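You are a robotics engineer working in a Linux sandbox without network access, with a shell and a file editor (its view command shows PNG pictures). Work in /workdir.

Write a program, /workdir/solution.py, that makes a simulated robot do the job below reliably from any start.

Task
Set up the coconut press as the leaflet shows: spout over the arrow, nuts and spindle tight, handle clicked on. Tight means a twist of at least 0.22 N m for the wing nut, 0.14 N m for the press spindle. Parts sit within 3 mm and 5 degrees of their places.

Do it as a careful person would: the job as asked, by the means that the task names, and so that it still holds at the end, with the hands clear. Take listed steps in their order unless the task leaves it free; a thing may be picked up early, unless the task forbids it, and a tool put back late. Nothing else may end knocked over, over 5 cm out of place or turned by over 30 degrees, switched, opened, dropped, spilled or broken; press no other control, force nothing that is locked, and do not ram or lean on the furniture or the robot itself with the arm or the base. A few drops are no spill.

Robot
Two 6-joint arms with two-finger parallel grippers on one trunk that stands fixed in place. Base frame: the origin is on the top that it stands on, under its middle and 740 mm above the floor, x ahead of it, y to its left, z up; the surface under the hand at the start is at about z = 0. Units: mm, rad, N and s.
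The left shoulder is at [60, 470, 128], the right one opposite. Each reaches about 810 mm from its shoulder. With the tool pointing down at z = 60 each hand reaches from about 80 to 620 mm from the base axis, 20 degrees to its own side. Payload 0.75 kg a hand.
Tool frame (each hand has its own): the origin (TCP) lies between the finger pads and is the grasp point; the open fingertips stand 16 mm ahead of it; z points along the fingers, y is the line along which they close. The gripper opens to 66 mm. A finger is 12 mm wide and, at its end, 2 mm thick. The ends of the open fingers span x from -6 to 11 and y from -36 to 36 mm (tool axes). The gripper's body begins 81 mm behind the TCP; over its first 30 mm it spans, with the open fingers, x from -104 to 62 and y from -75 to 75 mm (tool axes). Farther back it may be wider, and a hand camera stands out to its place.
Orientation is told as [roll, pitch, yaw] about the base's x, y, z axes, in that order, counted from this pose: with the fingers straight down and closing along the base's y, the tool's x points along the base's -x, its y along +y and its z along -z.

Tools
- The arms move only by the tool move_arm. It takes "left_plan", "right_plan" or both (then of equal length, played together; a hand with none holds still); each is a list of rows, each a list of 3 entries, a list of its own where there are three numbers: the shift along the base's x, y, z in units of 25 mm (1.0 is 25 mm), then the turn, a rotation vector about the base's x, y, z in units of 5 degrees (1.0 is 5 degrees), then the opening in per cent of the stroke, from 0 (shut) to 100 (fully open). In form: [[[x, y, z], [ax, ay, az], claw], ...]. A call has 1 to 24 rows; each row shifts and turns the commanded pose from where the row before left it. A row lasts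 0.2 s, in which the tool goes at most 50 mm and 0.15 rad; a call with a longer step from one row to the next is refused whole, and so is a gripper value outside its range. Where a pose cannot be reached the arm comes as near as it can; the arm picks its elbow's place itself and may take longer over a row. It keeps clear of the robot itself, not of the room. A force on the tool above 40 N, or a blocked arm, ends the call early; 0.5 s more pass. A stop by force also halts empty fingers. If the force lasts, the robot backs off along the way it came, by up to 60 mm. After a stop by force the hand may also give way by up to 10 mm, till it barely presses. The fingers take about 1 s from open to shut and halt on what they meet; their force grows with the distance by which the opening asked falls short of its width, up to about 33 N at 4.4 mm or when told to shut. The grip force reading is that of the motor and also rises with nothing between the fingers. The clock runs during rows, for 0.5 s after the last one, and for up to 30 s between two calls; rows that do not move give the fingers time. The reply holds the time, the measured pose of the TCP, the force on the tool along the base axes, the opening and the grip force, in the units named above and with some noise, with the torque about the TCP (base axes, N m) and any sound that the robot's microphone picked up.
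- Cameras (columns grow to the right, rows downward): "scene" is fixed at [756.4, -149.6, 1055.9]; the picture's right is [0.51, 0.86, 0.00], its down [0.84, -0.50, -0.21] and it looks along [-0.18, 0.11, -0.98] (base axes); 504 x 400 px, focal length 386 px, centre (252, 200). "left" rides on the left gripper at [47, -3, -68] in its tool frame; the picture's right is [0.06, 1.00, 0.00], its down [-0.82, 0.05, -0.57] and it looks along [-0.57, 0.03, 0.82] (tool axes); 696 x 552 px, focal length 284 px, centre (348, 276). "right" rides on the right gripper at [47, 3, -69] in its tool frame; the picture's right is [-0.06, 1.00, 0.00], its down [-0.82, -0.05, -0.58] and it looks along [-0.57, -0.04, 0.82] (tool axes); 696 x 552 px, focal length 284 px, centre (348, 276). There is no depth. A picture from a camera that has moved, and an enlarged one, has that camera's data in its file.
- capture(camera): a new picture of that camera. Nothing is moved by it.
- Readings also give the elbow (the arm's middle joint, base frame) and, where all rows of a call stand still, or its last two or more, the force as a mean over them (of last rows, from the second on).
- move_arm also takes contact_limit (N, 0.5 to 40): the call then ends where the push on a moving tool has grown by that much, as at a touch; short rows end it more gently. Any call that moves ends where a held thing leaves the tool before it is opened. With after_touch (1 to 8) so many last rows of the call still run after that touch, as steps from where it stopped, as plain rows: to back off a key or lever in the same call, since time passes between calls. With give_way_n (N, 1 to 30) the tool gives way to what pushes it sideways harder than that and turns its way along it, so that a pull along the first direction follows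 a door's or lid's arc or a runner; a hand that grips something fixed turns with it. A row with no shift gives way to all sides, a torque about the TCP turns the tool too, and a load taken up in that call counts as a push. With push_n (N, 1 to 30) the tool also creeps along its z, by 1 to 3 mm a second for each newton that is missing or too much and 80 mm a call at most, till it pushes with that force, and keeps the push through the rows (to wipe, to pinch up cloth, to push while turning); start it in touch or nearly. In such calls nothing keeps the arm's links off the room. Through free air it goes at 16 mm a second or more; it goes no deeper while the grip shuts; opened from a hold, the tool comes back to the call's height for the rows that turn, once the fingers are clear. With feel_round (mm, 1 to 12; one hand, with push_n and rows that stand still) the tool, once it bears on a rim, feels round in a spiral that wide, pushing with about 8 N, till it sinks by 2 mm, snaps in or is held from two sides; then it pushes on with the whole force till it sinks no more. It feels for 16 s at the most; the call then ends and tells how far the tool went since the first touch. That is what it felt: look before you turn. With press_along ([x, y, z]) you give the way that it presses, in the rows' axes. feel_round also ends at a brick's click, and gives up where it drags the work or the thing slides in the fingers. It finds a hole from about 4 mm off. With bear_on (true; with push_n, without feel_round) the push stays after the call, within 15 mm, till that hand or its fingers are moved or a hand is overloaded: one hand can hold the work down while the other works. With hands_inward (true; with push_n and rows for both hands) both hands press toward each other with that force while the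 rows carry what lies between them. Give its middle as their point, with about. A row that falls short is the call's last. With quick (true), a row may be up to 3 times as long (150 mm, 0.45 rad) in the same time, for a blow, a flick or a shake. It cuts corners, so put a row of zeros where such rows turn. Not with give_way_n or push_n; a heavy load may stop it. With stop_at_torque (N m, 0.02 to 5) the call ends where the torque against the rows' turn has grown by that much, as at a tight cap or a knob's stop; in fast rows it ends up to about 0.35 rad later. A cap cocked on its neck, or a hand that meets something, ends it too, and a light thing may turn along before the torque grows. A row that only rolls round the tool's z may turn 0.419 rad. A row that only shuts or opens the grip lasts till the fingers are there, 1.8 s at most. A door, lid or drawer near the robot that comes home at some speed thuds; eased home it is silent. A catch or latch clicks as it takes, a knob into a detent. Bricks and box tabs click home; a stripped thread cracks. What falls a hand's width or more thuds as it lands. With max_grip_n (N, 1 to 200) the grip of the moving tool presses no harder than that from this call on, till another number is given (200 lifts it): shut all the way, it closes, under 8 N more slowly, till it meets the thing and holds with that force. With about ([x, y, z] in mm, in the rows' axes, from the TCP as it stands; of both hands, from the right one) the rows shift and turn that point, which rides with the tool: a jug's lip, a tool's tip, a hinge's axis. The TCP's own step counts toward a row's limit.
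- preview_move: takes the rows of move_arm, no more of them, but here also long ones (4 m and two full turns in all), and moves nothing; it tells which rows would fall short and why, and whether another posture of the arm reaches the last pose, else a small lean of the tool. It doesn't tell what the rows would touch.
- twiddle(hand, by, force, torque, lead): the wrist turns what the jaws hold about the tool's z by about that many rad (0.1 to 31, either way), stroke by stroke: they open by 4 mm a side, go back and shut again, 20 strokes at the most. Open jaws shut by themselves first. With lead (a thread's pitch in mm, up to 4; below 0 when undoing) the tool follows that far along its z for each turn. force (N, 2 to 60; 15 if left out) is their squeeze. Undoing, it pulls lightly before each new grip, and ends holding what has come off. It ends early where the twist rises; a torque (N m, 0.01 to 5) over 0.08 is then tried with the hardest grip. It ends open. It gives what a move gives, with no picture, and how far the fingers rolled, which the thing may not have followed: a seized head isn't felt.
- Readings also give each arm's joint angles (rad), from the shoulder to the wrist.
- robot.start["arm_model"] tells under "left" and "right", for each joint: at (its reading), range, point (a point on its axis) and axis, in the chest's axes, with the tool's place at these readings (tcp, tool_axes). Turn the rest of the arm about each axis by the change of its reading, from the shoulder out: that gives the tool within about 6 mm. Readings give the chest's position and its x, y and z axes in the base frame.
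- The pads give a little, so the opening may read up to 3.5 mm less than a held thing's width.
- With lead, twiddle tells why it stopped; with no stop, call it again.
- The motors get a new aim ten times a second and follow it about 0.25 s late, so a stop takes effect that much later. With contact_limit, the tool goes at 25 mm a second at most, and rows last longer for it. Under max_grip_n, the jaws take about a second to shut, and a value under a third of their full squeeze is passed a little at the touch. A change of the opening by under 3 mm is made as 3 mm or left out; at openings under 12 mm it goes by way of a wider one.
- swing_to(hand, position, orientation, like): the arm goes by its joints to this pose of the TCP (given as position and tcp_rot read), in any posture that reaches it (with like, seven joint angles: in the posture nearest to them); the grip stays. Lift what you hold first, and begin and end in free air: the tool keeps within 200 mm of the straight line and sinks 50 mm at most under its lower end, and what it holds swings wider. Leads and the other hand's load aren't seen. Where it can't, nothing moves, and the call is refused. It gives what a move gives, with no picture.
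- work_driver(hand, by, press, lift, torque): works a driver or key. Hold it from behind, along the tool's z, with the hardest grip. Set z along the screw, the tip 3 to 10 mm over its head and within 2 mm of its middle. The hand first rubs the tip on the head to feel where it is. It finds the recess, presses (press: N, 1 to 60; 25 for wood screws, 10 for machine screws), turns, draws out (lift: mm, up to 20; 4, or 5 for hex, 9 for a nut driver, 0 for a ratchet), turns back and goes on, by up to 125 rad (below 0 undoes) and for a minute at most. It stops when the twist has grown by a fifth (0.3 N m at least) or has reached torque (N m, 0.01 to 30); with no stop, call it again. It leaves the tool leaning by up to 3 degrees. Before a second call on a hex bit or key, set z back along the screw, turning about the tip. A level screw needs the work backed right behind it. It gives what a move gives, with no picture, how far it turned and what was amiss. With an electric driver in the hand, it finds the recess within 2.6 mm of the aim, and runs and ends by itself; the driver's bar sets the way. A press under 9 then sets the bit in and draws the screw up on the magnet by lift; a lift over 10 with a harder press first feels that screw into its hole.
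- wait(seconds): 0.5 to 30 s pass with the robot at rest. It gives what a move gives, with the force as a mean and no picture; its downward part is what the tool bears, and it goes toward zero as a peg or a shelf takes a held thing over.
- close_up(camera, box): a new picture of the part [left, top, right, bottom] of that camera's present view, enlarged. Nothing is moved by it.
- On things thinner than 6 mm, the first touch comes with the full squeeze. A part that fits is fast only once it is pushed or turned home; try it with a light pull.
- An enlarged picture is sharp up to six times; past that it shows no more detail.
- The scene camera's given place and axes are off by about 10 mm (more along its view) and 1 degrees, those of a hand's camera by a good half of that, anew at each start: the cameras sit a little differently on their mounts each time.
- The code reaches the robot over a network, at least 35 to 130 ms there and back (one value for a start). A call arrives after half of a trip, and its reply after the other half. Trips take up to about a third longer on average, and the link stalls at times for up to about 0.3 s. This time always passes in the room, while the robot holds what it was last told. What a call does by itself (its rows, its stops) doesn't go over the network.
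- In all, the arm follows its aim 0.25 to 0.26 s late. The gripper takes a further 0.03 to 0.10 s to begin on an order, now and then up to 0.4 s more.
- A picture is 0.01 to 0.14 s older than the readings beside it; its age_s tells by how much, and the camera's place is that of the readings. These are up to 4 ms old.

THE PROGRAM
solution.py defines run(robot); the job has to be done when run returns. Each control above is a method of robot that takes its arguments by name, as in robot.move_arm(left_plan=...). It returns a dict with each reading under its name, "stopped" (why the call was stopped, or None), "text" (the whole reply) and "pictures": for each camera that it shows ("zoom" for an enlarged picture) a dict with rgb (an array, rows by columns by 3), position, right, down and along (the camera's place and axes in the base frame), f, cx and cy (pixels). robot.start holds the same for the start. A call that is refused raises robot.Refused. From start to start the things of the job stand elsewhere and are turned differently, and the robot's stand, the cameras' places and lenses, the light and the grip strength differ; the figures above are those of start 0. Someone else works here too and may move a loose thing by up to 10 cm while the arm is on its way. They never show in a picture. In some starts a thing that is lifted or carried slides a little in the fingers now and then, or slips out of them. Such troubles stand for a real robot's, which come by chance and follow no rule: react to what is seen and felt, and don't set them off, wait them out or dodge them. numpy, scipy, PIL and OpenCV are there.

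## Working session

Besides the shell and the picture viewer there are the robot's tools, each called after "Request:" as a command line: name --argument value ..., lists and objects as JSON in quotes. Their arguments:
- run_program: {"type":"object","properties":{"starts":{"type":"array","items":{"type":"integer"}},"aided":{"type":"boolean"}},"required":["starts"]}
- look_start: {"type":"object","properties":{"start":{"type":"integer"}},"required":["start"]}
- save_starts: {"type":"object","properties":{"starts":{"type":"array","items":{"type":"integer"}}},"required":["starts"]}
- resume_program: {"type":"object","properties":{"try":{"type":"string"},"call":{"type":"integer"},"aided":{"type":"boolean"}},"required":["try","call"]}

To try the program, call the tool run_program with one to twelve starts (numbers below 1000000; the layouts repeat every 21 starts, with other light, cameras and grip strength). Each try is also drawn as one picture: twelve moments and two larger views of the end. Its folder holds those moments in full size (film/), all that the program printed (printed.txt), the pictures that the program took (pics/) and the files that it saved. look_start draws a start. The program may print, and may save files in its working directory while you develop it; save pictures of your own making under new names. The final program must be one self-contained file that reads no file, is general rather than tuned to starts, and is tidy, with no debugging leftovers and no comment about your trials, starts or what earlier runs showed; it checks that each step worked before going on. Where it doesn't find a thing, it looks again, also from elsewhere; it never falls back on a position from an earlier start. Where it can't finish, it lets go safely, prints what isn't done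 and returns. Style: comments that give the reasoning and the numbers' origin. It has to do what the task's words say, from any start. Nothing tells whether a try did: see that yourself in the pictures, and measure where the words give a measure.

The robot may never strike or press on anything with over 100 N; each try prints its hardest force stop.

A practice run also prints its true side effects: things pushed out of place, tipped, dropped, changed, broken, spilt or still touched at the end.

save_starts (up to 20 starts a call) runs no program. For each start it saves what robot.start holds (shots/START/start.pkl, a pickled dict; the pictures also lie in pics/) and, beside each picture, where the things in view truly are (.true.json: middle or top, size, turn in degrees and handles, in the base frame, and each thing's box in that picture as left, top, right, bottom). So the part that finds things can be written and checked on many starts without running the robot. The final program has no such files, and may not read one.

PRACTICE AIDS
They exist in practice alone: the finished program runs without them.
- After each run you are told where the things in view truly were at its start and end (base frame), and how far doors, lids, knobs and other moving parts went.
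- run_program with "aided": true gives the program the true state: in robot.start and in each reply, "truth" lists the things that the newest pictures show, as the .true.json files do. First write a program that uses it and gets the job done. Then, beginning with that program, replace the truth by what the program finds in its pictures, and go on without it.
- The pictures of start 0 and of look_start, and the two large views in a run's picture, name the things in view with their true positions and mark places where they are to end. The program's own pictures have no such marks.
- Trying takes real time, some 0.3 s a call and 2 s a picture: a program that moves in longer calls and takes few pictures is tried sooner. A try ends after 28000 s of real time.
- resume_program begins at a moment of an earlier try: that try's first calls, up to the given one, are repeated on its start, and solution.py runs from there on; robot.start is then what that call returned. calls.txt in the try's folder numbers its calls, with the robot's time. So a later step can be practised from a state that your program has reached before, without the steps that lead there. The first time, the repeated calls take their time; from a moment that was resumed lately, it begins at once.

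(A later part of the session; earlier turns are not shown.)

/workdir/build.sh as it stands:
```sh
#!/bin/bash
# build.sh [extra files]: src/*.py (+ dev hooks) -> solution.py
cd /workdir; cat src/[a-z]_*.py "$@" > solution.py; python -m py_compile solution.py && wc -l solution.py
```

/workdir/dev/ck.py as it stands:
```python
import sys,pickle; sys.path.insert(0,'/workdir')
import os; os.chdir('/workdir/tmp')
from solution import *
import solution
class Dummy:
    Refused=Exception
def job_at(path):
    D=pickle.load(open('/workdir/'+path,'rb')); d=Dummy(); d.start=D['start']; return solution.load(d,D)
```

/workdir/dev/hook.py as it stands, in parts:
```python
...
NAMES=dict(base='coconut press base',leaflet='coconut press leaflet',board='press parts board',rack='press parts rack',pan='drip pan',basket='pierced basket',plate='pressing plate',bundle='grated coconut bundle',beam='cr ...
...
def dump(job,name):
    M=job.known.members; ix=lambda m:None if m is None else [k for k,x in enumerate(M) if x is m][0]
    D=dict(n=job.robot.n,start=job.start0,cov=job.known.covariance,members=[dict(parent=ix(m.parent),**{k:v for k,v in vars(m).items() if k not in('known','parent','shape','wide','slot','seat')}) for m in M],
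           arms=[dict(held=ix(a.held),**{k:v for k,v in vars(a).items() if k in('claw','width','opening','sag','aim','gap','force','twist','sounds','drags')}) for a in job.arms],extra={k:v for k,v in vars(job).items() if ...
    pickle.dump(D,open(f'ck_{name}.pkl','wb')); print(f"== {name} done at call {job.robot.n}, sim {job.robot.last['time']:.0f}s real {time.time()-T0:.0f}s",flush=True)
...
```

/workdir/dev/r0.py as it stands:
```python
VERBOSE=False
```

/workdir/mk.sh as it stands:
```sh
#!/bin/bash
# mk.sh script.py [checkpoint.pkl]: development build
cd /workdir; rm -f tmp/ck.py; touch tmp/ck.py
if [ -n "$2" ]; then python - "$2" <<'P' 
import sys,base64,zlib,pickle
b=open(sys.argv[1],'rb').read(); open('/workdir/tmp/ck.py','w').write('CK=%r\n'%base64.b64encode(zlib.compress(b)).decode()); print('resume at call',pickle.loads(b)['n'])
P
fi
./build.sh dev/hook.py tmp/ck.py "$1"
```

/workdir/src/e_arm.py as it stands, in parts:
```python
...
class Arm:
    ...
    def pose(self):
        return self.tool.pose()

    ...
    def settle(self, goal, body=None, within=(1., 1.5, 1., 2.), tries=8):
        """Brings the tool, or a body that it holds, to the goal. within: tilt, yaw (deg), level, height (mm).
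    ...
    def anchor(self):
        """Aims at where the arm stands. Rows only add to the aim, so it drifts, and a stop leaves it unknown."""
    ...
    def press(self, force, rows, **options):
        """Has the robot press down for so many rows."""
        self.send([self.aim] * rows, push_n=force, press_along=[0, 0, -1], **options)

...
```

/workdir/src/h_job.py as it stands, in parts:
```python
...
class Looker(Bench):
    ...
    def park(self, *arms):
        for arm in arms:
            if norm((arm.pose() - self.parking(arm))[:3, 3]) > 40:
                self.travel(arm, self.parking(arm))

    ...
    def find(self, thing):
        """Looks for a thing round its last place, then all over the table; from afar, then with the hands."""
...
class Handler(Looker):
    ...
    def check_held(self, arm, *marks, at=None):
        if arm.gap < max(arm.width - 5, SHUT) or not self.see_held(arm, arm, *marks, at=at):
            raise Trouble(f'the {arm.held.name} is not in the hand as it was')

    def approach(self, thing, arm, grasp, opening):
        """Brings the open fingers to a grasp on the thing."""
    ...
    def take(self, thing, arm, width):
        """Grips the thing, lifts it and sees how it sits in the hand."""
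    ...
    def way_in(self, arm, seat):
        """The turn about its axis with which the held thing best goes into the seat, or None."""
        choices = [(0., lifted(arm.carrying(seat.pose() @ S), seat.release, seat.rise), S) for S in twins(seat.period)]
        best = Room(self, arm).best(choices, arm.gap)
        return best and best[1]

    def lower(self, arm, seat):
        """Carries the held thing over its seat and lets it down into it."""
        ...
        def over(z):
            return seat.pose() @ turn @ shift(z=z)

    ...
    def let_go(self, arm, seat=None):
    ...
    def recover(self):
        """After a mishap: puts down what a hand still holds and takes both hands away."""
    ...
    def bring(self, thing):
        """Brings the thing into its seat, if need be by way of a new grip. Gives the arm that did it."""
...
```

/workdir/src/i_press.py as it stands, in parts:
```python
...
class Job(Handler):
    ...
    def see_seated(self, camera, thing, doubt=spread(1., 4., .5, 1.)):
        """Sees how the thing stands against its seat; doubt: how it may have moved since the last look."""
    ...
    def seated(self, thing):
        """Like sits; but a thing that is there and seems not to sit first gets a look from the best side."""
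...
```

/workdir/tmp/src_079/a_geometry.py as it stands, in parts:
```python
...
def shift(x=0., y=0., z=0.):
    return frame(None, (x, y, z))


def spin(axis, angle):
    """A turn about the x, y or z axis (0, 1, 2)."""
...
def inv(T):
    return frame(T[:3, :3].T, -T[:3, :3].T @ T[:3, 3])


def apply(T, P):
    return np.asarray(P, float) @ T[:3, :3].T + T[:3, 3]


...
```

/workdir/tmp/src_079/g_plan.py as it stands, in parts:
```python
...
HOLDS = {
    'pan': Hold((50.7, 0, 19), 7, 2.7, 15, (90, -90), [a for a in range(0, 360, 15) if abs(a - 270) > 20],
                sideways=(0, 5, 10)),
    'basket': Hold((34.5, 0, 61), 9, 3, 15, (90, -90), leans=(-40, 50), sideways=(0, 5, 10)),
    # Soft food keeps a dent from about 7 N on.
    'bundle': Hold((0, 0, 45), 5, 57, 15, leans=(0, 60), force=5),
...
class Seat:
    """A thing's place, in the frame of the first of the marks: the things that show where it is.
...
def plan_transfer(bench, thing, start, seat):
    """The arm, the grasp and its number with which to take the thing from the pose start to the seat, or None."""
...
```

```bash
cd /workdir && cat > dev/r25.py <<'E'
def truth_of(j,t):
    j.robot.capture(camera='scene')
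    return [(x['centre'],x['yaw'],x['tilt']) for x in j.robot.truth if x['name']==NAMES[t.name]]
def move_to(j,t,place):
    arm,G,_=plan_transfer(j,t,t.pose(),place); H=HOLDS[t.name]
    j.approach(t,arm,G,H.opening); j.take(t,arm,H.width); j.lower(arm,place); return arm
def script(j):
    for a in j.arms: a.anchor()
    t=j.nuts[0]; s=np.sign(t.seat.place[0,3])
    for x in (38*s,-50*s):
        place=Seat([],j.base.pose()@shift(x,2,151)@spin(2,1.2),np.pi,0,25,(2.,10.,2.))
        arm=move_to(j,t,place); j.let_go(arm,place); j.park(arm); print('PUT',truth_of(j,t))
        t.parent,t.place,t.found=None,shift(z=40)@t.seat.pose(),False
        j.find(t); arm=j.bring(t); j.see_seated(arm.camera,t); j.park(arm)
        t.parent,t.place,t.found=None,shift(z=40)@t.seat.pose(),False
        j.find(t); print('seated',j.seated(t)); dump(j,f'x{x:.0f}')
    rng=np.random.default_rng(1); seat=t.seat
    arm=move_to(j,t,seat); turn=j.way_in(arm,seat); pinched=apply(inv(t.place),PADS)
    for k in range(10):
        off=np.exp(1j*rng.uniform(0,6.3))*rng.uniform(1.2,2.2); over=lambda z:seat.pose()@shift(off.real,off.imag,z)@turn
        arm.settle(over(15),t,(1.,10,1.5,2.)); j.check_held(arm,*seat.marks)
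        arm.settle(over(12),t,seat.within); arm.press(4,6,feel_round=2); j.check_held(arm,*seat.marks)
        c=apply(t.place,pinched)-PADS; print('FEEL off',np.round(off,1),'creep',c,j.robot.last['text'][:0])
        if norm(c)>3:
            j.recover(); arm=move_to(j,t,seat); turn=j.way_in(arm,seat); pinched=apply(inv(t.place),PADS)
E
./mk.sh dev/r25.py runs/078_start214/ck_5beam.pkl
```

```text
resume at call 298
2417 solution.py
```

Request:
resume_program --try "078_start214" --call 298 --aided true

```text
start 214: the program ran to its end; ended at 1117 s after 358 calls; force stops 0; side effects: press nut1 is still touched; picture: runs/080_start214/film.png
truly, at the start (base frame, mm): coconut press base middle [534.0, 71.0, 80.0], turned 87.0 degrees; drip pan middle [618.0, -213.0, 23.0], turned 85.0 degrees; pierced basket middle [443.0, -345.0, 45.0], turned 11.0 degrees; grated coconut bundle middle [464.0, -194.0, 38.0], turned 85.0 degrees; pressing plate middle [562.0, -313.0, 28.0], turned -23.0 degrees; cross beam middle [659.0, 327.0, 41.0], turned 88.0 degrees; wing nut middle [576.0, 265.0, 40.0], turned 88.0 degrees; wing nut middle [579.0, 340.0, 40.0], turned 88.0 degrees; press spindle middle [502.0, 413.0, 49.0], turned 88.0 degrees; red press handle middle [478.0, 304.0, 37.0], turned 88.0 degrees; coconut press leaflet middle [190.0, 70.0, 133.0], turned 83.0 degrees; press parts board middle [543.0, -262.0, 5.0], turned 85.0 degrees
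truly, at the end (base frame, mm): coconut press base middle [357.0, 28.0, 80.0], turned 85.0 degrees; drip pan middle [372.0, 28.0, 31.0], turned 85.0 degrees; pierced basket middle [357.0, 29.0, 57.0], turned 113.0 degrees; pressing plate middle [358.0, 28.0, 95.0], turned 29.0 degrees; cross beam middle [357.0, 29.0, 145.0], turned 85.0 degrees; wing nut middle [576.0, 265.0, 40.0], turned 88.0 degrees; wing nut middle [351.0, -44.0, 170.0], turned -35.0 degrees; press spindle middle [502.0, 413.0, 49.0], turned 88.0 degrees; red press handle middle [478.0, 304.0, 37.0], turned 88.0 degrees; coconut press leaflet middle [190.0, 70.0, 133.0], turned 83.0 degrees; press parts board middle [543.0, -262.0, 5.0], turned 85.0 degrees; press parts rack middle [560.0, 351.0, 15.0], turned 88.0 degrees
```

```bash
cd /workdir && grep -v "sees base" runs/080_start214/printed.txt | cut -c1-190
```

```text
[300] take wing nut left lean 30/0 at [579.4 335.9  29. ]
   gap 36.7 33.2
   to free place [350.9 -12.6 151. ]
   [318] l tilt 0.7 yaw 0.8 off 2.4 h 25.2 xy [-2.  -1.3] f [2.5, -4.1, 1.2]
   [321] l tilt 0.1 yaw 0.8 off 0.3 h 5.9 xy [ 0.1 -0.3] f [3.3, -2.9, 0.6]
   [325] l tilt 0.3 yaw 0.6 off 0.3 h 0.2 xy [ 0.1 -0.2] f [3.9, -4.8, 1.4]
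PUT [([576.0, 265.0, 40.0], 88.0, 0), ([353.0, -9.0, 162.0], -27.0, 0)]
[330] find wing nut
   found [351.7 -12.3 151. ]  err [-1.3 -3.3  0. ] yaw -0.4 tilt 0.0/0
[336] take wing nut right lean 15/0 at [351.7 -12.3 151. ]
   gap 36.7 33.0
   [353] r tilt 0.4 yaw 0.0 off 1.6 h 24.5 xy [ 1.1 -1.2] f [3.9, 5.7, 0.7]
   [355] r tilt 0.3 yaw 0.0 off 0.3 h 15.3 xy [-0.2 -0.3] f [2.5, 3.4, 0.5]
   [360] r tilt 0.2 yaw 0.0 off 0.6 h 7.1 xy [ 0.5 -0.4] f [0.9, 1.5, -2.0]
   [363] right sees wing nut 0.82 n232 moved [ 0.8  0.1 -9.7] [0.4 2.2 0.5] err [-2.  -3.2 -0.6] yaw -0.1 tilt 0.3/0
   [363] SEATED wing nut tilt 0.3 yaw 0.0 off 0.5 h 7.1 xy [ 0.4 -0.3] TRUE rel [ -6. -72. 170.] yaw -119.0 tilt 0
[365] find wing nut
   [370] right sees wing nut 0.85 n208 moved [ 0.5  0.7 -2.1] [1.3 1.3 3.4] err [-1.6 -3.4 -0.4] yaw -0.2 tilt 0.4/0
   found [350.4 -46.4 158.6]  err [-1.6 -3.4 -0.4] yaw -0.2 tilt 0.4/0
seated True
== x-38 done at call 370, sim 614s real 588s
[370] take wing nut right lean 35/0 at [350.4 -46.4 158.6]
   gap 36.7 33.2
   to free place [359.   75.1 151. ]
   [384] r tilt 0.1 yaw 0.5 off 0.3 h 20.7 xy [0.3 0.2] f [-3.9, -5.7, -1.8]
   [387] r tilt 0.3 yaw 0.5 off 0.8 h 5.4 xy [ 0.9 -0.1] f [0.2, 1.2, -0.1]
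   [391] r tilt 0.4 yaw 0.4 off 0.9 h -0.3 xy [ 0.1 -1. ] f [1.2, 0.0, 0.0]
PUT [([576.0, 265.0, 40.0], 88.0, 0), ([360.0, 79.0, 162.0], -26.0, 0)]
[396] find wing nut
   found [359.2  75.6 151. ]  err [-0.8 -3.4  0. ] yaw -0.2 tilt 0.0/0
[401] take wing nut left lean 25/0 at [359.2  75.6 151. ]
   gap 36.7 33.3
   [417] l tilt 0.2 yaw 0.0 off 1.0 h 25.3 xy [-0.2 -0.9] f [4.2, -6.6, 1.1]
   [420] l tilt 0.5 yaw 0.0 off 1.0 h 14.5 xy [0.2 1. ] f [2.0, -4.0, 1.1]
   [425] l tilt 0.7 yaw 0.0 off 0.5 h 7.8 xy [ 0.4 -0.1] f [0.0, 0.2, 2.7]
   [428] SEATED wing nut tilt 0.9 yaw 0.0 off 0.3 h 7.4 xy [ 0.1 -0.3] TRUE rel [ -6. -72. 170.] yaw -60.0 tilt 0
[430] find wing nut
   [436] right sees wing nut 0.88 n210 moved [-0.1 -1.  -0.5] [ 2.1 -0.6  3. ] err [-1.8 -3.3 -0.7] yaw -0.1 tilt 0.4/0
   found [350.3 -46.3 158.3]  err [-1.8 -3.3 -0.7] yaw -0.1 tilt 0.4/0
seated True
== x50 done at call 436, sim 716s real 700s
[436] take wing nut right lean 10/0 at [350.3 -46.3 158.3]
   gap 36.7 32.7
   [452] r tilt 0.5 yaw 0.0 off 0.9 h 25.0 xy [ 0.5 -0.8] f [4.3, 5.2, 0.7]
   [455] r tilt 0.3 yaw 0.0 off 1.0 h 15.5 xy [-0.5 -0.9] f [1.8, 2.3, 1.6]
   [461] r tilt 0.2 yaw 0.0 off 0.4 h 7.6 xy [ 0.4 -0.2] f [2.5, 2.3, 3.7]
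   [467] r tilt 0.8 yaw 0.0 off 1.5 h 16.3 xy [-1.2 -0.9] f [0.5, -0.8, 1.0]
   [470] pressed 4 {'feel_round': 2}
   [471] right sees wing nut 0.78 n220 moved [-0.6  0.7  1.6] [-0.2  2.1 -0.4] err [-2.3 -3.4 -0.3] yaw -1.8 tilt 0.8/0
   [471] r tilt 0.8 yaw 0.0 off 0.3 h 7.9 xy [ 0.2 -0. ] f [-1.3, -3.5, -4.9]
FEEL off (-2.1-0.2j) creep [-2.   0.   0.7] 
   [477] r tilt 0.6 yaw 0.0 off 1.9 h 14.3 xy [2.  0.2] f [1.2, 1.1, 0.1]
   [481] pressed 4 {'feel_round': 2}
   [482] r tilt 0.5 yaw 0.0 off 0.4 h 7.8 xy [ 0.4 -0.3] f [-1.2, -1.5, -2.6]
FEEL off (1.3+1.7j) creep [-1.8 -0.   2. ] 
   [486] r tilt 0.1 yaw 0.0 off 1.2 h 14.1 xy [-0.5  1.1] f [-1.6, -1.4, -1.9]
   [490] pressed 4 {'feel_round': 2}
   [491] r tilt 0.4 yaw 0.0 off 0.5 h 7.6 xy [ 0.4 -0.3] f [-0.7, -0.3, -3.4]
FEEL off (-0.6+1.5j) creep [-1.8 -0.   2.3] 
   [494] r tilt 0.5 yaw 0.0 off 2.3 h 16.3 xy [ 0.6 -2.3] f [-1.3, -2.1, -2.3]
   [497] pressed 4 {'feel_round': 2}
   [498] right sees wing nut 0.81 n214 moved [-0.7  0.3 -1.6] [-0.1 -2.1 -0.9] err [-0.6 -3.4 -0.6] yaw 0.5 tilt 0.5/0
   [498] right sees beam 0.88 n187 moved [-0.3  0.   0.3] [ 0.6  1.4 -0. ] err [-2.6 -2.2  0. ] yaw -0.7 tilt 0.1/0
   [498] r tilt 0.3 yaw 0.0 off 1.0 h 7.5 xy [0.9 0.5] f [-0.5, -1.6, -4.2]
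FEEL off (0.8-1.4j) creep [-0.1 -0.1  2.9] 
   [500] r tilt 0.4 yaw 0.0 off 1.1 h 13.9 xy [-1.1 -0.4] f [-1.0, -1.8, -1.6]
   [505] pressed 4 {'feel_round': 2}
   [506] r tilt 0.5 yaw 0.0 off 0.2 h 7.7 xy [0.3 0. ] f [-0.9, -1.3, -3.6]
FEEL off (-1.2-0.4j) creep [ 0.6 -0.   3.1] 
[506] recover
   [510] r tilt 0.5 yaw 0.0 off 1.1 h 34.6 xy [-0.2 -1.1] f [-2.8, -4.1, -2.9]
   to free place [440. -80.   0.]
   [514] r tilt 0.4 yaw 0.9 off 2.8 h 24.6 xy [2.8 0.5] f [1.3, 0.7, 0.5]
   [517] r tilt 0.1 yaw 0.6 off 0.8 h 5.5 xy [-0.6 -0.5] f [1.4, 2.0, -0.5]
   [521] r tilt 0.4 yaw 2.3 off 1.1 h -0.6 xy [-0.5  1. ] f [2.5, 2.1, 1.9]
[525] take wing nut right lean 5/0 at [438.9 -80.5  -0.5]
   gap 36.7 33.4
   [541] r tilt 0.5 yaw 0.0 off 2.2 h 25.8 xy [-0.1 -2.3] f [3.8, 6.3, 1.6]
   [546] r tilt 0.3 yaw 0.0 off 0.7 h 15.6 xy [ 0.4 -0.6] f [-1.6, -2.7, -2.2]
   [558] r tilt 2.6 yaw 0.0 off 0.8 h 8.6 xy [ 0.2 -0.3] f [1.9, 4.0, 2.3]
   [564] r tilt 0.4 yaw 0.0 off 1.6 h 13.9 xy [ 0.6 -1.5] f [2.4, 2.8, 0.3]
   [567] pressed 4 {'feel_round': 2}
   [568] r tilt 0.3 yaw 0.0 off 0.2 h 7.5 xy [ 0.2 -0.1] f [-2.1, -1.6, -3.1]
FEEL off (0.1-1.7j) creep [ 0.7 -0.   0.8] 
   [572] r tilt 0.5 yaw 0.0 off 1.8 h 15.6 xy [-0.5  1.7] f [1.7, 2.8, -1.1]
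   [577] pressed 4 {'feel_round': 2}
   [578] r tilt 0.5 yaw 0.0 off 0.1 h 7.6 xy [ 0.1 -0.1] f [-0.5, -1.0, -5.1]
FEEL off (-1+1.7j) creep [ 0.7 -0.   1.2] 
   [580] r tilt 0.0 yaw 0.0 off 2.3 h 16.7 xy [-0.7  2.2] f [-3.0, -4.0, -2.3]
   [586] pressed 4 {'feel_round': 2}
   [587] r tilt 0.4 yaw 0.0 off 0.2 h 7.5 xy [ 0.1 -0.2] f [-1.7, -1.5, -2.7]
FEEL off (-0.6+1.6j) creep [1.1 0.  1.4] 
   [590] r tilt 0.3 yaw 0.0 off 1.3 h 14.4 xy [0.3 1.3] f [-1.1, -2.4, -2.0]
   [595] pressed 4 {'feel_round': 2}
   [596] right sees wing nut 0.81 n226 moved [-1.6 -0.4  2.2] [ 0.1 -1.8 -0.3] err [-1.1 -3.4 -0.6] yaw -1.8 tilt 0.3/0
   [596] r tilt 0.4 yaw 0.0 off 0.2 h 7.5 xy [ 0.2 -0.2] f [-0.6, -1.6, -3.5]
FEEL off (1.1+1.2j) creep [2.3 0.1 1.6] 
   [600] r tilt 0.5 yaw 0.0 off 2.0 h 15.7 xy [1.9 0.9] f [0.4, 2.7, 0.6]
   [608] pressed 4 {'feel_round': 2}
   [609] r tilt 0.3 yaw 0.0 off 0.2 h 7.6 xy [ 0.2 -0.1] f [0.0, -0.2, 0.0]
FEEL off (0.4+1.4j) creep [3.1 0.  2.5] 
[609] recover
   [613] r tilt 0.4 yaw 0.0 off 1.1 h 33.1 xy [-1.  -0.5] f [-2.9, -3.4, -2.4]
   to free place [460. -40.   0.]
   [616] r tilt 0.5 yaw 0.2 off 1.1 h 24.2 xy [1.2 0.1] f [-0.3, 0.3, 1.9]
   [619] r tilt 0.2 yaw 0.6 off 0.2 h 7.3 xy [0.2 0.1] f [1.3, 1.4, 0.4]
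   [623] r tilt 0.3 yaw 0.5 off 0.9 h -0.8 xy [-0.2  0.8] f [0.7, -0.1, 3.5]
[627] take wing nut right lean 10/0 at [459.7 -39.4  -0.7]
   gap 36.7 33.0
   [643] r tilt 0.4 yaw 0.0 off 0.9 h 25.3 xy [1.  0.2] f [3.4, 5.7, 1.2]
   [646] r tilt 0.1 yaw 0.0 off 0.4 h 16.9 xy [-0.3 -0.3] f [0.7, 1.7, 1.4]
   [653] r tilt 0.6 yaw 0.0 off 1.1 h 11.0 xy [-1.  0.] f [-0.5, 0.1, 0.3]
   [655] pressed 3 {}
   [656] r tilt 0.5 yaw 0.0 off 0.2 h 7.4 xy [ 0.2 -0. ] f [-0.4, -0.6, -3.4]
                                                                                                                                                                                              
```

```bash
cd /workdir; ./mk.sh dev/r0.py
```

```text
2392 solution.py
```

Request:
run_program --starts '[228,232,233,234,235,236,237,238,239,240,241,242]' --aided true

```text
start 228: the program ran to its end; ended at 1399 s after 901 calls; force stops 0; side effects: none; picture: runs/081_start228/film.png
truly, at the start (base frame, mm): coconut press base middle [509.0, 55.0, 80.0], turned 85.0 degrees; drip pan middle [549.0, -157.0, 23.0], turned -18.0 degrees; pierced basket middle [469.0, -301.0, 45.0], turned -16.0 degrees; grated coconut bundle middle [347.0, -306.0, 28.0], turned -167.0 degrees; pressing plate middle [562.0, -339.0, 28.0], turned 96.0 degrees; cross beam middle [642.0, 287.0, 41.0], turned 89.0 degrees; wing nut middle [560.0, 223.0, 40.0], turned 89.0 degrees; wing nut middle [562.0, 298.0, 40.0], turned 89.0 degrees; press spindle middle [483.0, 370.0, 49.0], turned 89.0 degrees; red press handle middle [461.0, 260.0, 37.0], turned 89.0 degrees; coconut press leaflet middle [187.0, 49.0, 133.0], turned 87.0 degrees; press parts board middle [530.0, -235.0, 5.0], turned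 90.0 degrees
truly, at the end (base frame, mm): coconut press base middle [358.0, 26.0, 80.0], turned 88.0 degrees; drip pan middle [372.0, 26.0, 31.0], turned 89.0 degrees; pierced basket middle [358.0, 26.0, 57.0], turned 29.0 degrees; pressing plate middle [357.0, 25.0, 95.0], turned 140.0 degrees; cross beam middle [358.0, 26.0, 145.0], turned 88.0 degrees; wing nut middle [360.0, 98.0, 162.0], turned 32.0 degrees; wing nut middle [356.0, -46.0, 162.0], turned 3.0 degrees; press spindle middle [358.0, 26.0, 158.0], turned 33.0 degrees; red press handle middle [358.0, 26.0, 196.0], turned 123.0 degrees; press parts rack middle [542.0, 309.0, 15.0], turned 89.0 degrees; press parts board middle [530.0, -235.0, 5.0], turned 90.0 degrees

start 232: the program ran to its end; ended at 1177 s after 752 calls; force stops 0; side effects: none; picture: runs/081_start232/film.png
truly, at the start (base frame, mm): coconut press base middle [530.0, 59.0, 80.0], turned 88.0 degrees; drip pan middle [599.0, -180.0, 23.0], turned 90.0 degrees; pierced basket middle [399.0, -335.0, 45.0], turned -38.0 degrees; grated coconut bundle middle [646.0, -292.0, 38.0], turned 78.0 degrees; pressing plate middle [527.0, -306.0, 28.0], turned 15.0 degrees; cross beam middle [656.0, 329.0, 41.0], turned 92.0 degrees; wing nut middle [578.0, 262.0, 40.0], turned 92.0 degrees; wing nut middle [576.0, 336.0, 40.0], turned 92.0 degrees; press spindle middle [493.0, 404.0, 49.0], turned 92.0 degrees; red press handle middle [477.0, 293.0, 37.0], turned 92.0 degrees; coconut press leaflet middle [178.0, 41.0, 133.0], turned 88.0 degrees; press parts board middle [530.0, -235.0, 5.0], turned 90.0 degrees
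truly, at the end (base frame, mm): coconut press base middle [348.0, 23.0, 80.0], turned 89.0 degrees; drip pan middle [362.0, 22.0, 31.0], turned 89.0 degrees; pierced basket middle [347.0, 23.0, 57.0], turned 67.0 degrees; pressing plate middle [347.0, 23.0, 95.0], turned 44.0 degrees; cross beam middle [348.0, 23.0, 145.0], turned 88.0 degrees; wing nut middle [349.0, 95.0, 162.0], turned 30.0 degrees; wing nut middle [346.0, -49.0, 162.0], turned 11.0 degrees; press spindle middle [348.0, 23.0, 158.0], turned 32.0 degrees; red press handle middle [348.0, 23.0, 196.0], turned 121.0 degrees; press parts rack middle [555.0, 346.0, 15.0], turned 92.0 degrees; press parts board middle [530.0, -235.0, 5.0], turned 90.0 degrees

start 233: the program ran to its end; ended at 1250 s after 864 calls; force stops 0; side effects: none; picture: runs/081_start233/film.png
truly, at the start (base frame, mm): coconut press base middle [511.0, 13.0, 80.0], turned 89.0 degrees; drip pan middle [574.0, -207.0, 23.0], turned -103.0 degrees; pierced basket middle [416.0, -317.0, 45.0], turned 13.0 degrees; grated coconut bundle middle [552.0, -352.0, 38.0], turned 175.0 degrees; pressing plate middle [639.0, -368.0, 28.0], turned -70.0 degrees; cross beam middle [630.0, 260.0, 41.0], turned 87.0 degrees; press spindle middle [474.0, 347.0, 49.0], turned 87.0 degrees; red press handle middle [449.0, 238.0, 37.0], turned 87.0 degrees
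truly, at the end (base frame, mm): coconut press base middle [343.0, 27.0, 80.0], turned 91.0 degrees; drip pan middle [357.0, 27.0, 31.0], turned 91.0 degrees; pierced basket middle [343.0, 27.0, 57.0], turned 73.0 degrees; grated coconut bundle middle [343.0, 25.0, 50.0], turned -144.0 degrees; pressing plate middle [342.0, 26.0, 95.0], turned -3.0 degrees; cross beam middle [343.0, 27.0, 145.0], turned 91.0 degrees; wing nut middle [341.0, 99.0, 162.0], turned 13.0 degrees; wing nut middle [345.0, -45.0, 162.0], turned 22.0 degrees; press spindle middle [343.0, 27.0, 158.0], turned 13.0 degrees; red press handle middle [343.0, 27.0, 196.0], turned 103.0 degrees; press parts rack middle [531.0, 285.0, 15.0], turned 87.0 degrees; press parts board middle [530.0, -285.0, 5.0], turned 90.0 degrees

start 234: the program ran to its end; ended at 1277 s after 890 calls; force stops 0; side effects: none; picture: runs/081_start234/film.png
truly, at the start (base frame, mm): coconut press base middle [524.0, -23.0, 80.0], turned 100.0 degrees; drip pan middle [593.0, -272.0, 23.0], turned -27.0 degrees; pierced basket middle [394.0, -362.0, 45.0], turned 81.0 degrees; grated coconut bundle middle [412.0, -460.0, 38.0], turned 73.0 degrees; pressing plate middle [546.0, -423.0, 28.0], turned 4.0 degrees; cross beam middle [647.0, 223.0, 41.0], turned 92.0 degrees; wing nut middle [570.0, 155.0, 40.0], turned 92.0 degrees; wing nut middle [567.0, 230.0, 40.0], turned 92.0 degrees; press spindle middle [485.0, 297.0, 49.0], turned 92.0 degrees; red press handle middle [469.0, 186.0, 37.0], turned 92.0 degrees; press parts board middle [530.0, -335.0, 5.0], turned 90.0 degrees; coconut press leaflet middle [210.0, -19.0, 133.0], turned 88.0 degrees
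truly, at the end (base frame, mm): coconut press base middle [382.0, -25.0, 80.0], turned 85.0 degrees; drip pan middle [396.0, -27.0, 31.0], turned 86.0 degrees; pierced basket middle [381.0, -25.0, 57.0], turned 141.0 degrees; grated coconut bundle middle [380.0, -25.0, 50.0], turned 172.0 degrees; pressing plate middle [381.0, -25.0, 95.0], turned 44.0 degrees; cross beam middle [382.0, -25.0, 145.0], turned 85.0 degrees; wing nut middle [387.0, 46.0, 162.0], turned 30.0 degrees; wing nut middle [376.0, -97.0, 162.0], turned -8.0 degrees; press spindle middle [382.0, -25.0, 158.0], turned 9.0 degrees; red press handle middle [382.0, -25.0, 196.0], turned 100.0 degrees; press parts board middle [530.0, -335.0, 5.0], turned 90.0 degrees; press parts rack middle [547.0, 239.0, 15.0], turned 92.0 degrees

start 235: the program ran to its end; ended at 1206 s after 768 calls; force stops 0; side effects: none; picture: runs/081_start235/film.png
truly, at the start (base frame, mm): coconut press base middle [534.0, 71.0, 80.0], turned 87.0 degrees; drip pan middle [618.0, -213.0, 23.0], turned 85.0 degrees; pierced basket middle [443.0, -345.0, 45.0], turned 11.0 degrees; grated coconut bundle middle [464.0, -194.0, 38.0], turned 85.0 degrees; pressing plate middle [562.0, -313.0, 28.0], turned -23.0 degrees; cross beam middle [659.0, 327.0, 41.0], turned 88.0 degrees; wing nut middle [576.0, 265.0, 40.0], turned 88.0 degrees; wing nut middle [579.0, 340.0, 40.0], turned 88.0 degrees; press spindle middle [502.0, 413.0, 49.0], turned 88.0 degrees; red press handle middle [478.0, 304.0, 37.0], turned 88.0 degrees; coconut press leaflet middle [190.0, 70.0, 133.0], turned 83.0 degrees; press parts rack middle [560.0, 351.0, 15.0], turned 88.0 degrees; press parts board middle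 [543.0, -262.0, 5.0], turned 85.0 degrees
truly, at the end (base frame, mm): coconut press base middle [359.0, 29.0, 80.0], turned 85.0 degrees; drip pan middle [374.0, 28.0, 31.0], turned 86.0 degrees; pierced basket middle [359.0, 29.0, 57.0], turned 113.0 degrees; grated coconut bundle middle [360.0, 29.0, 50.0], turned 138.0 degrees; pressing plate middle [359.0, 28.0, 95.0], turned 31.0 degrees; cross beam middle [359.0, 29.0, 145.0], turned 85.0 degrees; wing nut middle [353.0, -43.0, 162.0], turned 12.0 degrees; wing nut middle [366.0, 100.0, 162.0], turned 25.0 degrees; press spindle middle [359.0, 29.0, 158.0], turned 35.0 degrees; red press handle middle [359.0, 29.0, 196.0], turned 126.0 degrees; press parts rack middle [560.0, 351.0, 15.0], turned 88.0 degrees; press parts board middle [543.0, -262.0, 5.0], turned 85.0 degrees

start 236: the program ran to its end; ended at 1224 s after 799 calls; force stops 0; side effects: none; picture: runs/081_start236/film.png
truly, at the start (base frame, mm): coconut press base middle [536.0, 78.0, 80.0], turned 95.0 degrees; drip pan middle [633.0, -144.0, 23.0], turned -174.0 degrees; pierced basket middle [407.0, -336.0, 45.0], turned -143.0 degrees; grated coconut bundle middle [445.0, -175.0, 38.0], turned 90.0 degrees; pressing plate middle [554.0, -341.0, 28.0], turned -13.0 degrees; cross beam middle [653.0, 341.0, 41.0], turned 97.0 degrees; wing nut middle [581.0, 267.0, 40.0], turned 97.0 degrees; wing nut middle [573.0, 342.0, 40.0], turned 97.0 degrees; press spindle middle [485.0, 402.0, 49.0], turned 97.0 degrees; red press handle middle [478.0, 290.0, 37.0], turned 97.0 degrees; coconut press leaflet middle [188.0, 51.0, 133.0], turned 87.0 degrees; press parts board middle [530.0, -235.0, 5.0],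 turned 90.0 degrees; press parts rack middle [552.0, 349.0, 15.0], turned 97.0 degrees
truly, at the end (base frame, mm): coconut press base middle [357.0, 31.0, 80.0], turned 88.0 degrees; drip pan middle [372.0, 30.0, 31.0], turned 87.0 degrees; pierced basket middle [358.0, 32.0, 57.0], turned -36.0 degrees; pressing plate middle [358.0, 31.0, 95.0], turned 25.0 degrees; cross beam middle [357.0, 32.0, 145.0], turned 88.0 degrees; wing nut middle [361.0, 103.0, 162.0], turned 30.0 degrees; wing nut middle [354.0, -41.0, 162.0], turned 18.0 degrees; press spindle middle [357.0, 32.0, 158.0], turned 2.0 degrees; red press handle middle [357.0, 32.0, 196.0], turned 93.0 degrees; press parts rack middle [552.0, 349.0, 15.0], turned 97.0 degrees; press parts board middle [530.0, -235.0, 5.0], turned 90.0 degrees

start 237: the program ran to its end; ended at 1239 s after 833 calls; force stops 0; side effects: none; picture: runs/081_start237/film.png
truly, at the start (base frame, mm): coconut press base middle [509.0, 63.0, 80.0], turned 87.0 degrees; drip pan middle [613.0, -209.0, 23.0], turned 16.0 degrees; pierced basket middle [399.0, -360.0, 42.0], turned -67.0 degrees; grated coconut bundle middle [445.0, -175.0, 38.0], turned 90.0 degrees; pressing plate middle [612.0, -352.0, 28.0], turned 146.0 degrees; cross beam middle [659.0, 319.0, 41.0], turned 90.0 degrees; wing nut middle [579.0, 254.0, 40.0], turned 90.0 degrees; wing nut middle [579.0, 329.0, 40.0], turned 90.0 degrees; press spindle middle [498.0, 398.0, 49.0], turned 90.0 degrees; red press handle middle [479.0, 288.0, 37.0], turned 90.0 degrees; coconut press leaflet middle [192.0, 21.0, 133.0], turned 89.0 degrees; press parts board middle [530.0, -235.0, 5.0], turned 90.0 degrees
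truly, at the end (base frame, mm): coconut press base middle [369.0, 25.0, 80.0], turned 90.0 degrees; drip pan middle [383.0, 26.0, 31.0], turned 91.0 degrees; pierced basket middle [369.0, 25.0, 57.0], turned -53.0 degrees; pressing plate middle [370.0, 26.0, 95.0], turned -173.0 degrees; cross beam middle [369.0, 26.0, 145.0], turned 90.0 degrees; wing nut middle [369.0, -47.0, 162.0], turned -10.0 degrees; wing nut middle [369.0, 97.0, 162.0], turned 31.0 degrees; press spindle middle [369.0, 26.0, 158.0], turned 30.0 degrees; red press handle middle [369.0, 26.0, 196.0], turned 120.0 degrees; press parts rack middle [559.0, 339.0, 15.0], turned 90.0 degrees; press parts board middle [530.0, -235.0, 5.0], turned 90.0 degrees

start 238: the program ran to its end; ended at 1213 s after 828 calls; force stops 0; side effects: none; picture: runs/081_start238/film.png
truly, at the start (base frame, mm): coconut press base middle [535.0, 72.0, 80.0], turned 89.0 degrees; drip pan middle [628.0, -186.0, 23.0], turned 34.0 degrees; pierced basket middle [479.0, -275.0, 45.0], turned -79.0 degrees; grated coconut bundle middle [454.0, -183.0, 38.0], turned 90.0 degrees; pressing plate middle [588.0, -340.0, 28.0], turned 140.0 degrees; cross beam middle [636.0, 310.0, 41.0], turned 89.0 degrees; wing nut middle [555.0, 247.0, 40.0], turned 89.0 degrees; wing nut middle [557.0, 322.0, 40.0], turned 89.0 degrees; press spindle middle [478.0, 394.0, 49.0], turned 89.0 degrees; red press handle middle [456.0, 285.0, 37.0], turned 89.0 degrees; coconut press leaflet middle [182.0, 39.0, 133.0], turned 96.0 degrees; press parts rack middle [537.0, 333.0, 15.0], turned 89.0 degrees
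truly, at the end (base frame, mm): coconut press base middle [362.0, 27.0, 80.0], turned 96.0 degrees; drip pan middle [377.0, 29.0, 31.0], turned 97.0 degrees; pierced basket middle [363.0, 28.0, 57.0], turned -1.0 degrees; pressing plate middle [363.0, 28.0, 95.0], turned -171.0 degrees; cross beam middle [362.0, 27.0, 145.0], turned 96.0 degrees; wing nut middle [371.0, -45.0, 162.0], turned 24.0 degrees; wing nut middle [354.0, 98.0, 162.0], turned 25.0 degrees; press spindle middle [362.0, 27.0, 158.0], turned 4.0 degrees; red press handle middle [362.0, 27.0, 196.0], turned 94.0 degrees; press parts rack middle [537.0, 333.0, 15.0], turned 89.0 degrees; press parts board middle [540.0, -243.0, 5.0], turned 90.0 degrees

start 239: the program ran to its end; ended at 1171 s after 743 calls; force stops 0; side effects: none; picture: runs/081_start239/film.png
truly, at the start (base frame, mm): coconut press base middle [500.0, 50.0, 80.0], turned 90.0 degrees; drip pan middle [649.0, -197.0, 23.0], turned 74.0 degrees; pierced basket middle [417.0, -351.0, 45.0], turned 168.0 degrees; grated coconut bundle middle [633.0, -21.0, 28.0], turned 126.0 degrees; pressing plate middle [579.0, -349.0, 28.0], turned -84.0 degrees; cross beam middle [641.0, 335.0, 41.0], turned 99.0 degrees; wing nut middle [572.0, 259.0, 40.0], turned 99.0 degrees; wing nut middle [560.0, 333.0, 40.0], turned 99.0 degrees; press spindle middle [470.0, 390.0, 49.0], turned 99.0 degrees; red press handle middle [467.0, 278.0, 37.0], turned 99.0 degrees; press parts board middle [532.0, -239.0, 5.0], turned 91.0 degrees; coconut press leaflet middle [173.0, 88.0, 133.0], turned 87.0 degrees
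truly, at the end (base frame, mm): coconut press base middle [343.0, 28.0, 80.0], turned 88.0 degrees; drip pan middle [357.0, 29.0, 31.0], turned 89.0 degrees; pierced basket middle [343.0, 29.0, 57.0], turned -88.0 degrees; grated coconut bundle middle [343.0, 28.0, 50.0], turned 92.0 degrees; pressing plate middle [344.0, 29.0, 95.0], turned -24.0 degrees; cross beam middle [344.0, 28.0, 145.0], turned 88.0 degrees; wing nut middle [346.0, 100.0, 162.0], turned 29.0 degrees; wing nut middle [340.0, -44.0, 162.0], turned 18.0 degrees; press spindle middle [344.0, 28.0, 158.0], turned -1.0 degrees; red press handle middle [344.0, 28.0, 196.0], turned 89.0 degrees; press parts rack middle [539.0, 340.0, 15.0], turned 99.0 degrees; press parts board middle [532.0, -239.0, 5.0], turned 91.0 degrees

start 240: the program ran to its end; ended at 1254 s after 784 calls; force stops 0; side effects: none; picture: runs/081_start240/film.png
truly, at the start (base frame, mm): coconut press base middle [506.0, 76.0, 80.0], turned 88.0 degrees; drip pan middle [653.0, -348.0, 23.0], turned 16.0 degrees; pierced basket middle [518.0, -332.0, 45.0], turned -175.0 degrees; grated coconut bundle middle [563.0, -150.0, 38.0], turned 39.0 degrees; pressing plate middle [368.0, -304.0, 24.0], turned -102.0 degrees; cross beam middle [646.0, 321.0, 41.0], turned 93.0 degrees; wing nut middle [570.0, 251.0, 40.0], turned 93.0 degrees; wing nut middle [566.0, 326.0, 40.0], turned 93.0 degrees; press spindle middle [482.0, 392.0, 49.0], turned 93.0 degrees; red press handle middle [468.0, 281.0, 37.0], turned 93.0 degrees; coconut press leaflet middle [186.0, 83.0, 133.0], turned 91.0 degrees; press parts board middle [537.0, -251.0, 5.0], turned 88.0 degrees
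truly, at the end (base frame, mm): coconut press base middle [354.0, 28.0, 80.0], turned 91.0 degrees; drip pan middle [367.0, 28.0, 31.0], turned 91.0 degrees; pierced basket middle [354.0, 29.0, 57.0], turned -98.0 degrees; grated coconut bundle middle [355.0, 29.0, 50.0], turned 68.0 degrees; pressing plate middle [354.0, 28.0, 95.0], turned 137.0 degrees; cross beam middle [354.0, 29.0, 145.0], turned 91.0 degrees; wing nut middle [355.0, -44.0, 162.0], turned 20.0 degrees; wing nut middle [352.0, 100.0, 162.0], turned 20.0 degrees; press spindle middle [354.0, 29.0, 158.0], turned 32.0 degrees; red press handle middle [354.0, 29.0, 196.0], turned 121.0 degrees; press parts rack middle [545.0, 335.0, 15.0], turned 93.0 degrees; press parts board middle [537.0, -251.0, 5.0], turned 88.0 degrees

start 241: the program ran to its end; ended at 1260 s after 839 calls; force stops 0; side effects: none; picture: runs/081_start241/film.png
truly, at the start (base frame, mm): coconut press base middle [524.0, 72.0, 80.0], turned 104.0 degrees; drip pan middle [613.0, -196.0, 23.0], turned -92.0 degrees; pierced basket middle [363.0, -362.0, 40.0], turned -90.0 degrees; grated coconut bundle middle [498.0, -329.0, 38.0], turned -78.0 degrees; pressing plate middle [622.0, -323.0, 28.0], turned 4.0 degrees; cross beam middle [654.0, 337.0, 41.0], turned 92.0 degrees; wing nut middle [577.0, 270.0, 40.0], turned 92.0 degrees; wing nut middle [574.0, 344.0, 40.0], turned 92.0 degrees; press spindle middle [491.0, 412.0, 49.0], turned 92.0 degrees; red press handle middle [475.0, 301.0, 37.0], turned 92.0 degrees; coconut press leaflet middle [196.0, 71.0, 133.0], turned 96.0 degrees; press parts board middle [530.0, -235.0, 5.0], turned 90.0 degrees
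truly, at the end (base frame, mm): coconut press base middle [370.0, 26.0, 80.0], turned 95.0 degrees; drip pan middle [384.0, 27.0, 31.0], turned 95.0 degrees; pierced basket middle [370.0, 27.0, 57.0], turned -85.0 degrees; pressing plate middle [371.0, 26.0, 95.0], turned 38.0 degrees; cross beam middle [370.0, 26.0, 145.0], turned 95.0 degrees; wing nut middle [364.0, 97.0, 162.0], turned 18.0 degrees; wing nut middle [377.0, -46.0, 162.0], turned 3.0 degrees; press spindle middle [370.0, 26.0, 158.0], turned 63.0 degrees; red press handle middle [370.0, 26.0, 196.0], turned 154.0 degrees; press parts rack middle [554.0, 354.0, 15.0], turned 92.0 degrees; press parts board middle [530.0, -235.0, 5.0], turned 90.0 degrees

start 242: the program ran to its end; ended at 1417 s after 912 calls; force stops 0; side effects: none; picture: runs/081_start242/film.png
truly, at the start (base frame, mm): coconut press base middle [505.0, 75.0, 80.0], turned 92.0 degrees; drip pan middle [591.0, -173.0, 23.0], turned -99.0 degrees; pierced basket middle [409.0, -368.0, 43.0], turned -63.0 degrees; grated coconut bundle middle [640.0, 36.0, 28.0], turned 32.0 degrees; pressing plate middle [597.0, -340.0, 28.0], turned -153.0 degrees; cross beam middle [640.0, 310.0, 41.0], turned 88.0 degrees; wing nut middle [558.0, 248.0, 40.0], turned 88.0 degrees; wing nut middle [561.0, 323.0, 40.0], turned 88.0 degrees; press spindle middle [484.0, 396.0, 49.0], turned 88.0 degrees; red press handle middle [459.0, 287.0, 37.0], turned 88.0 degrees; coconut press leaflet middle [193.0, 74.0, 133.0], turned 89.0 degrees; press parts board middle [530.0, -235.0, 5.0], turned 90.0 degrees; press parts rack middle [541.0, 334.0, 15.0], turned 88.0 degrees
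truly, at the end (base frame, mm): coconut press base middle [359.0, 34.0, 80.0], turned 88.0 degrees; drip pan middle [374.0, 33.0, 31.0], turned 89.0 degrees; pierced basket middle [360.0, 35.0, 57.0], turned 129.0 degrees; grated coconut bundle middle [360.0, 34.0, 50.0], turned -46.0 degrees; pressing plate middle [359.0, 34.0, 95.0], turned 163.0 degrees; cross beam middle [359.0, 35.0, 145.0], turned 88.0 degrees; wing nut middle [357.0, -38.0, 162.0], turned 14.0 degrees; wing nut middle [361.0, 106.0, 162.0], turned 29.0 degrees; press spindle middle [359.0, 35.0, 158.0], turned 2.0 degrees; red press handle middle [359.0, 35.0, 196.0], turned 91.0 degrees; press parts rack middle [541.0, 334.0, 15.0], turned 88.0 degrees; press parts board middle [530.0, -235.0, 5.0], turned 90.0 degrees
```

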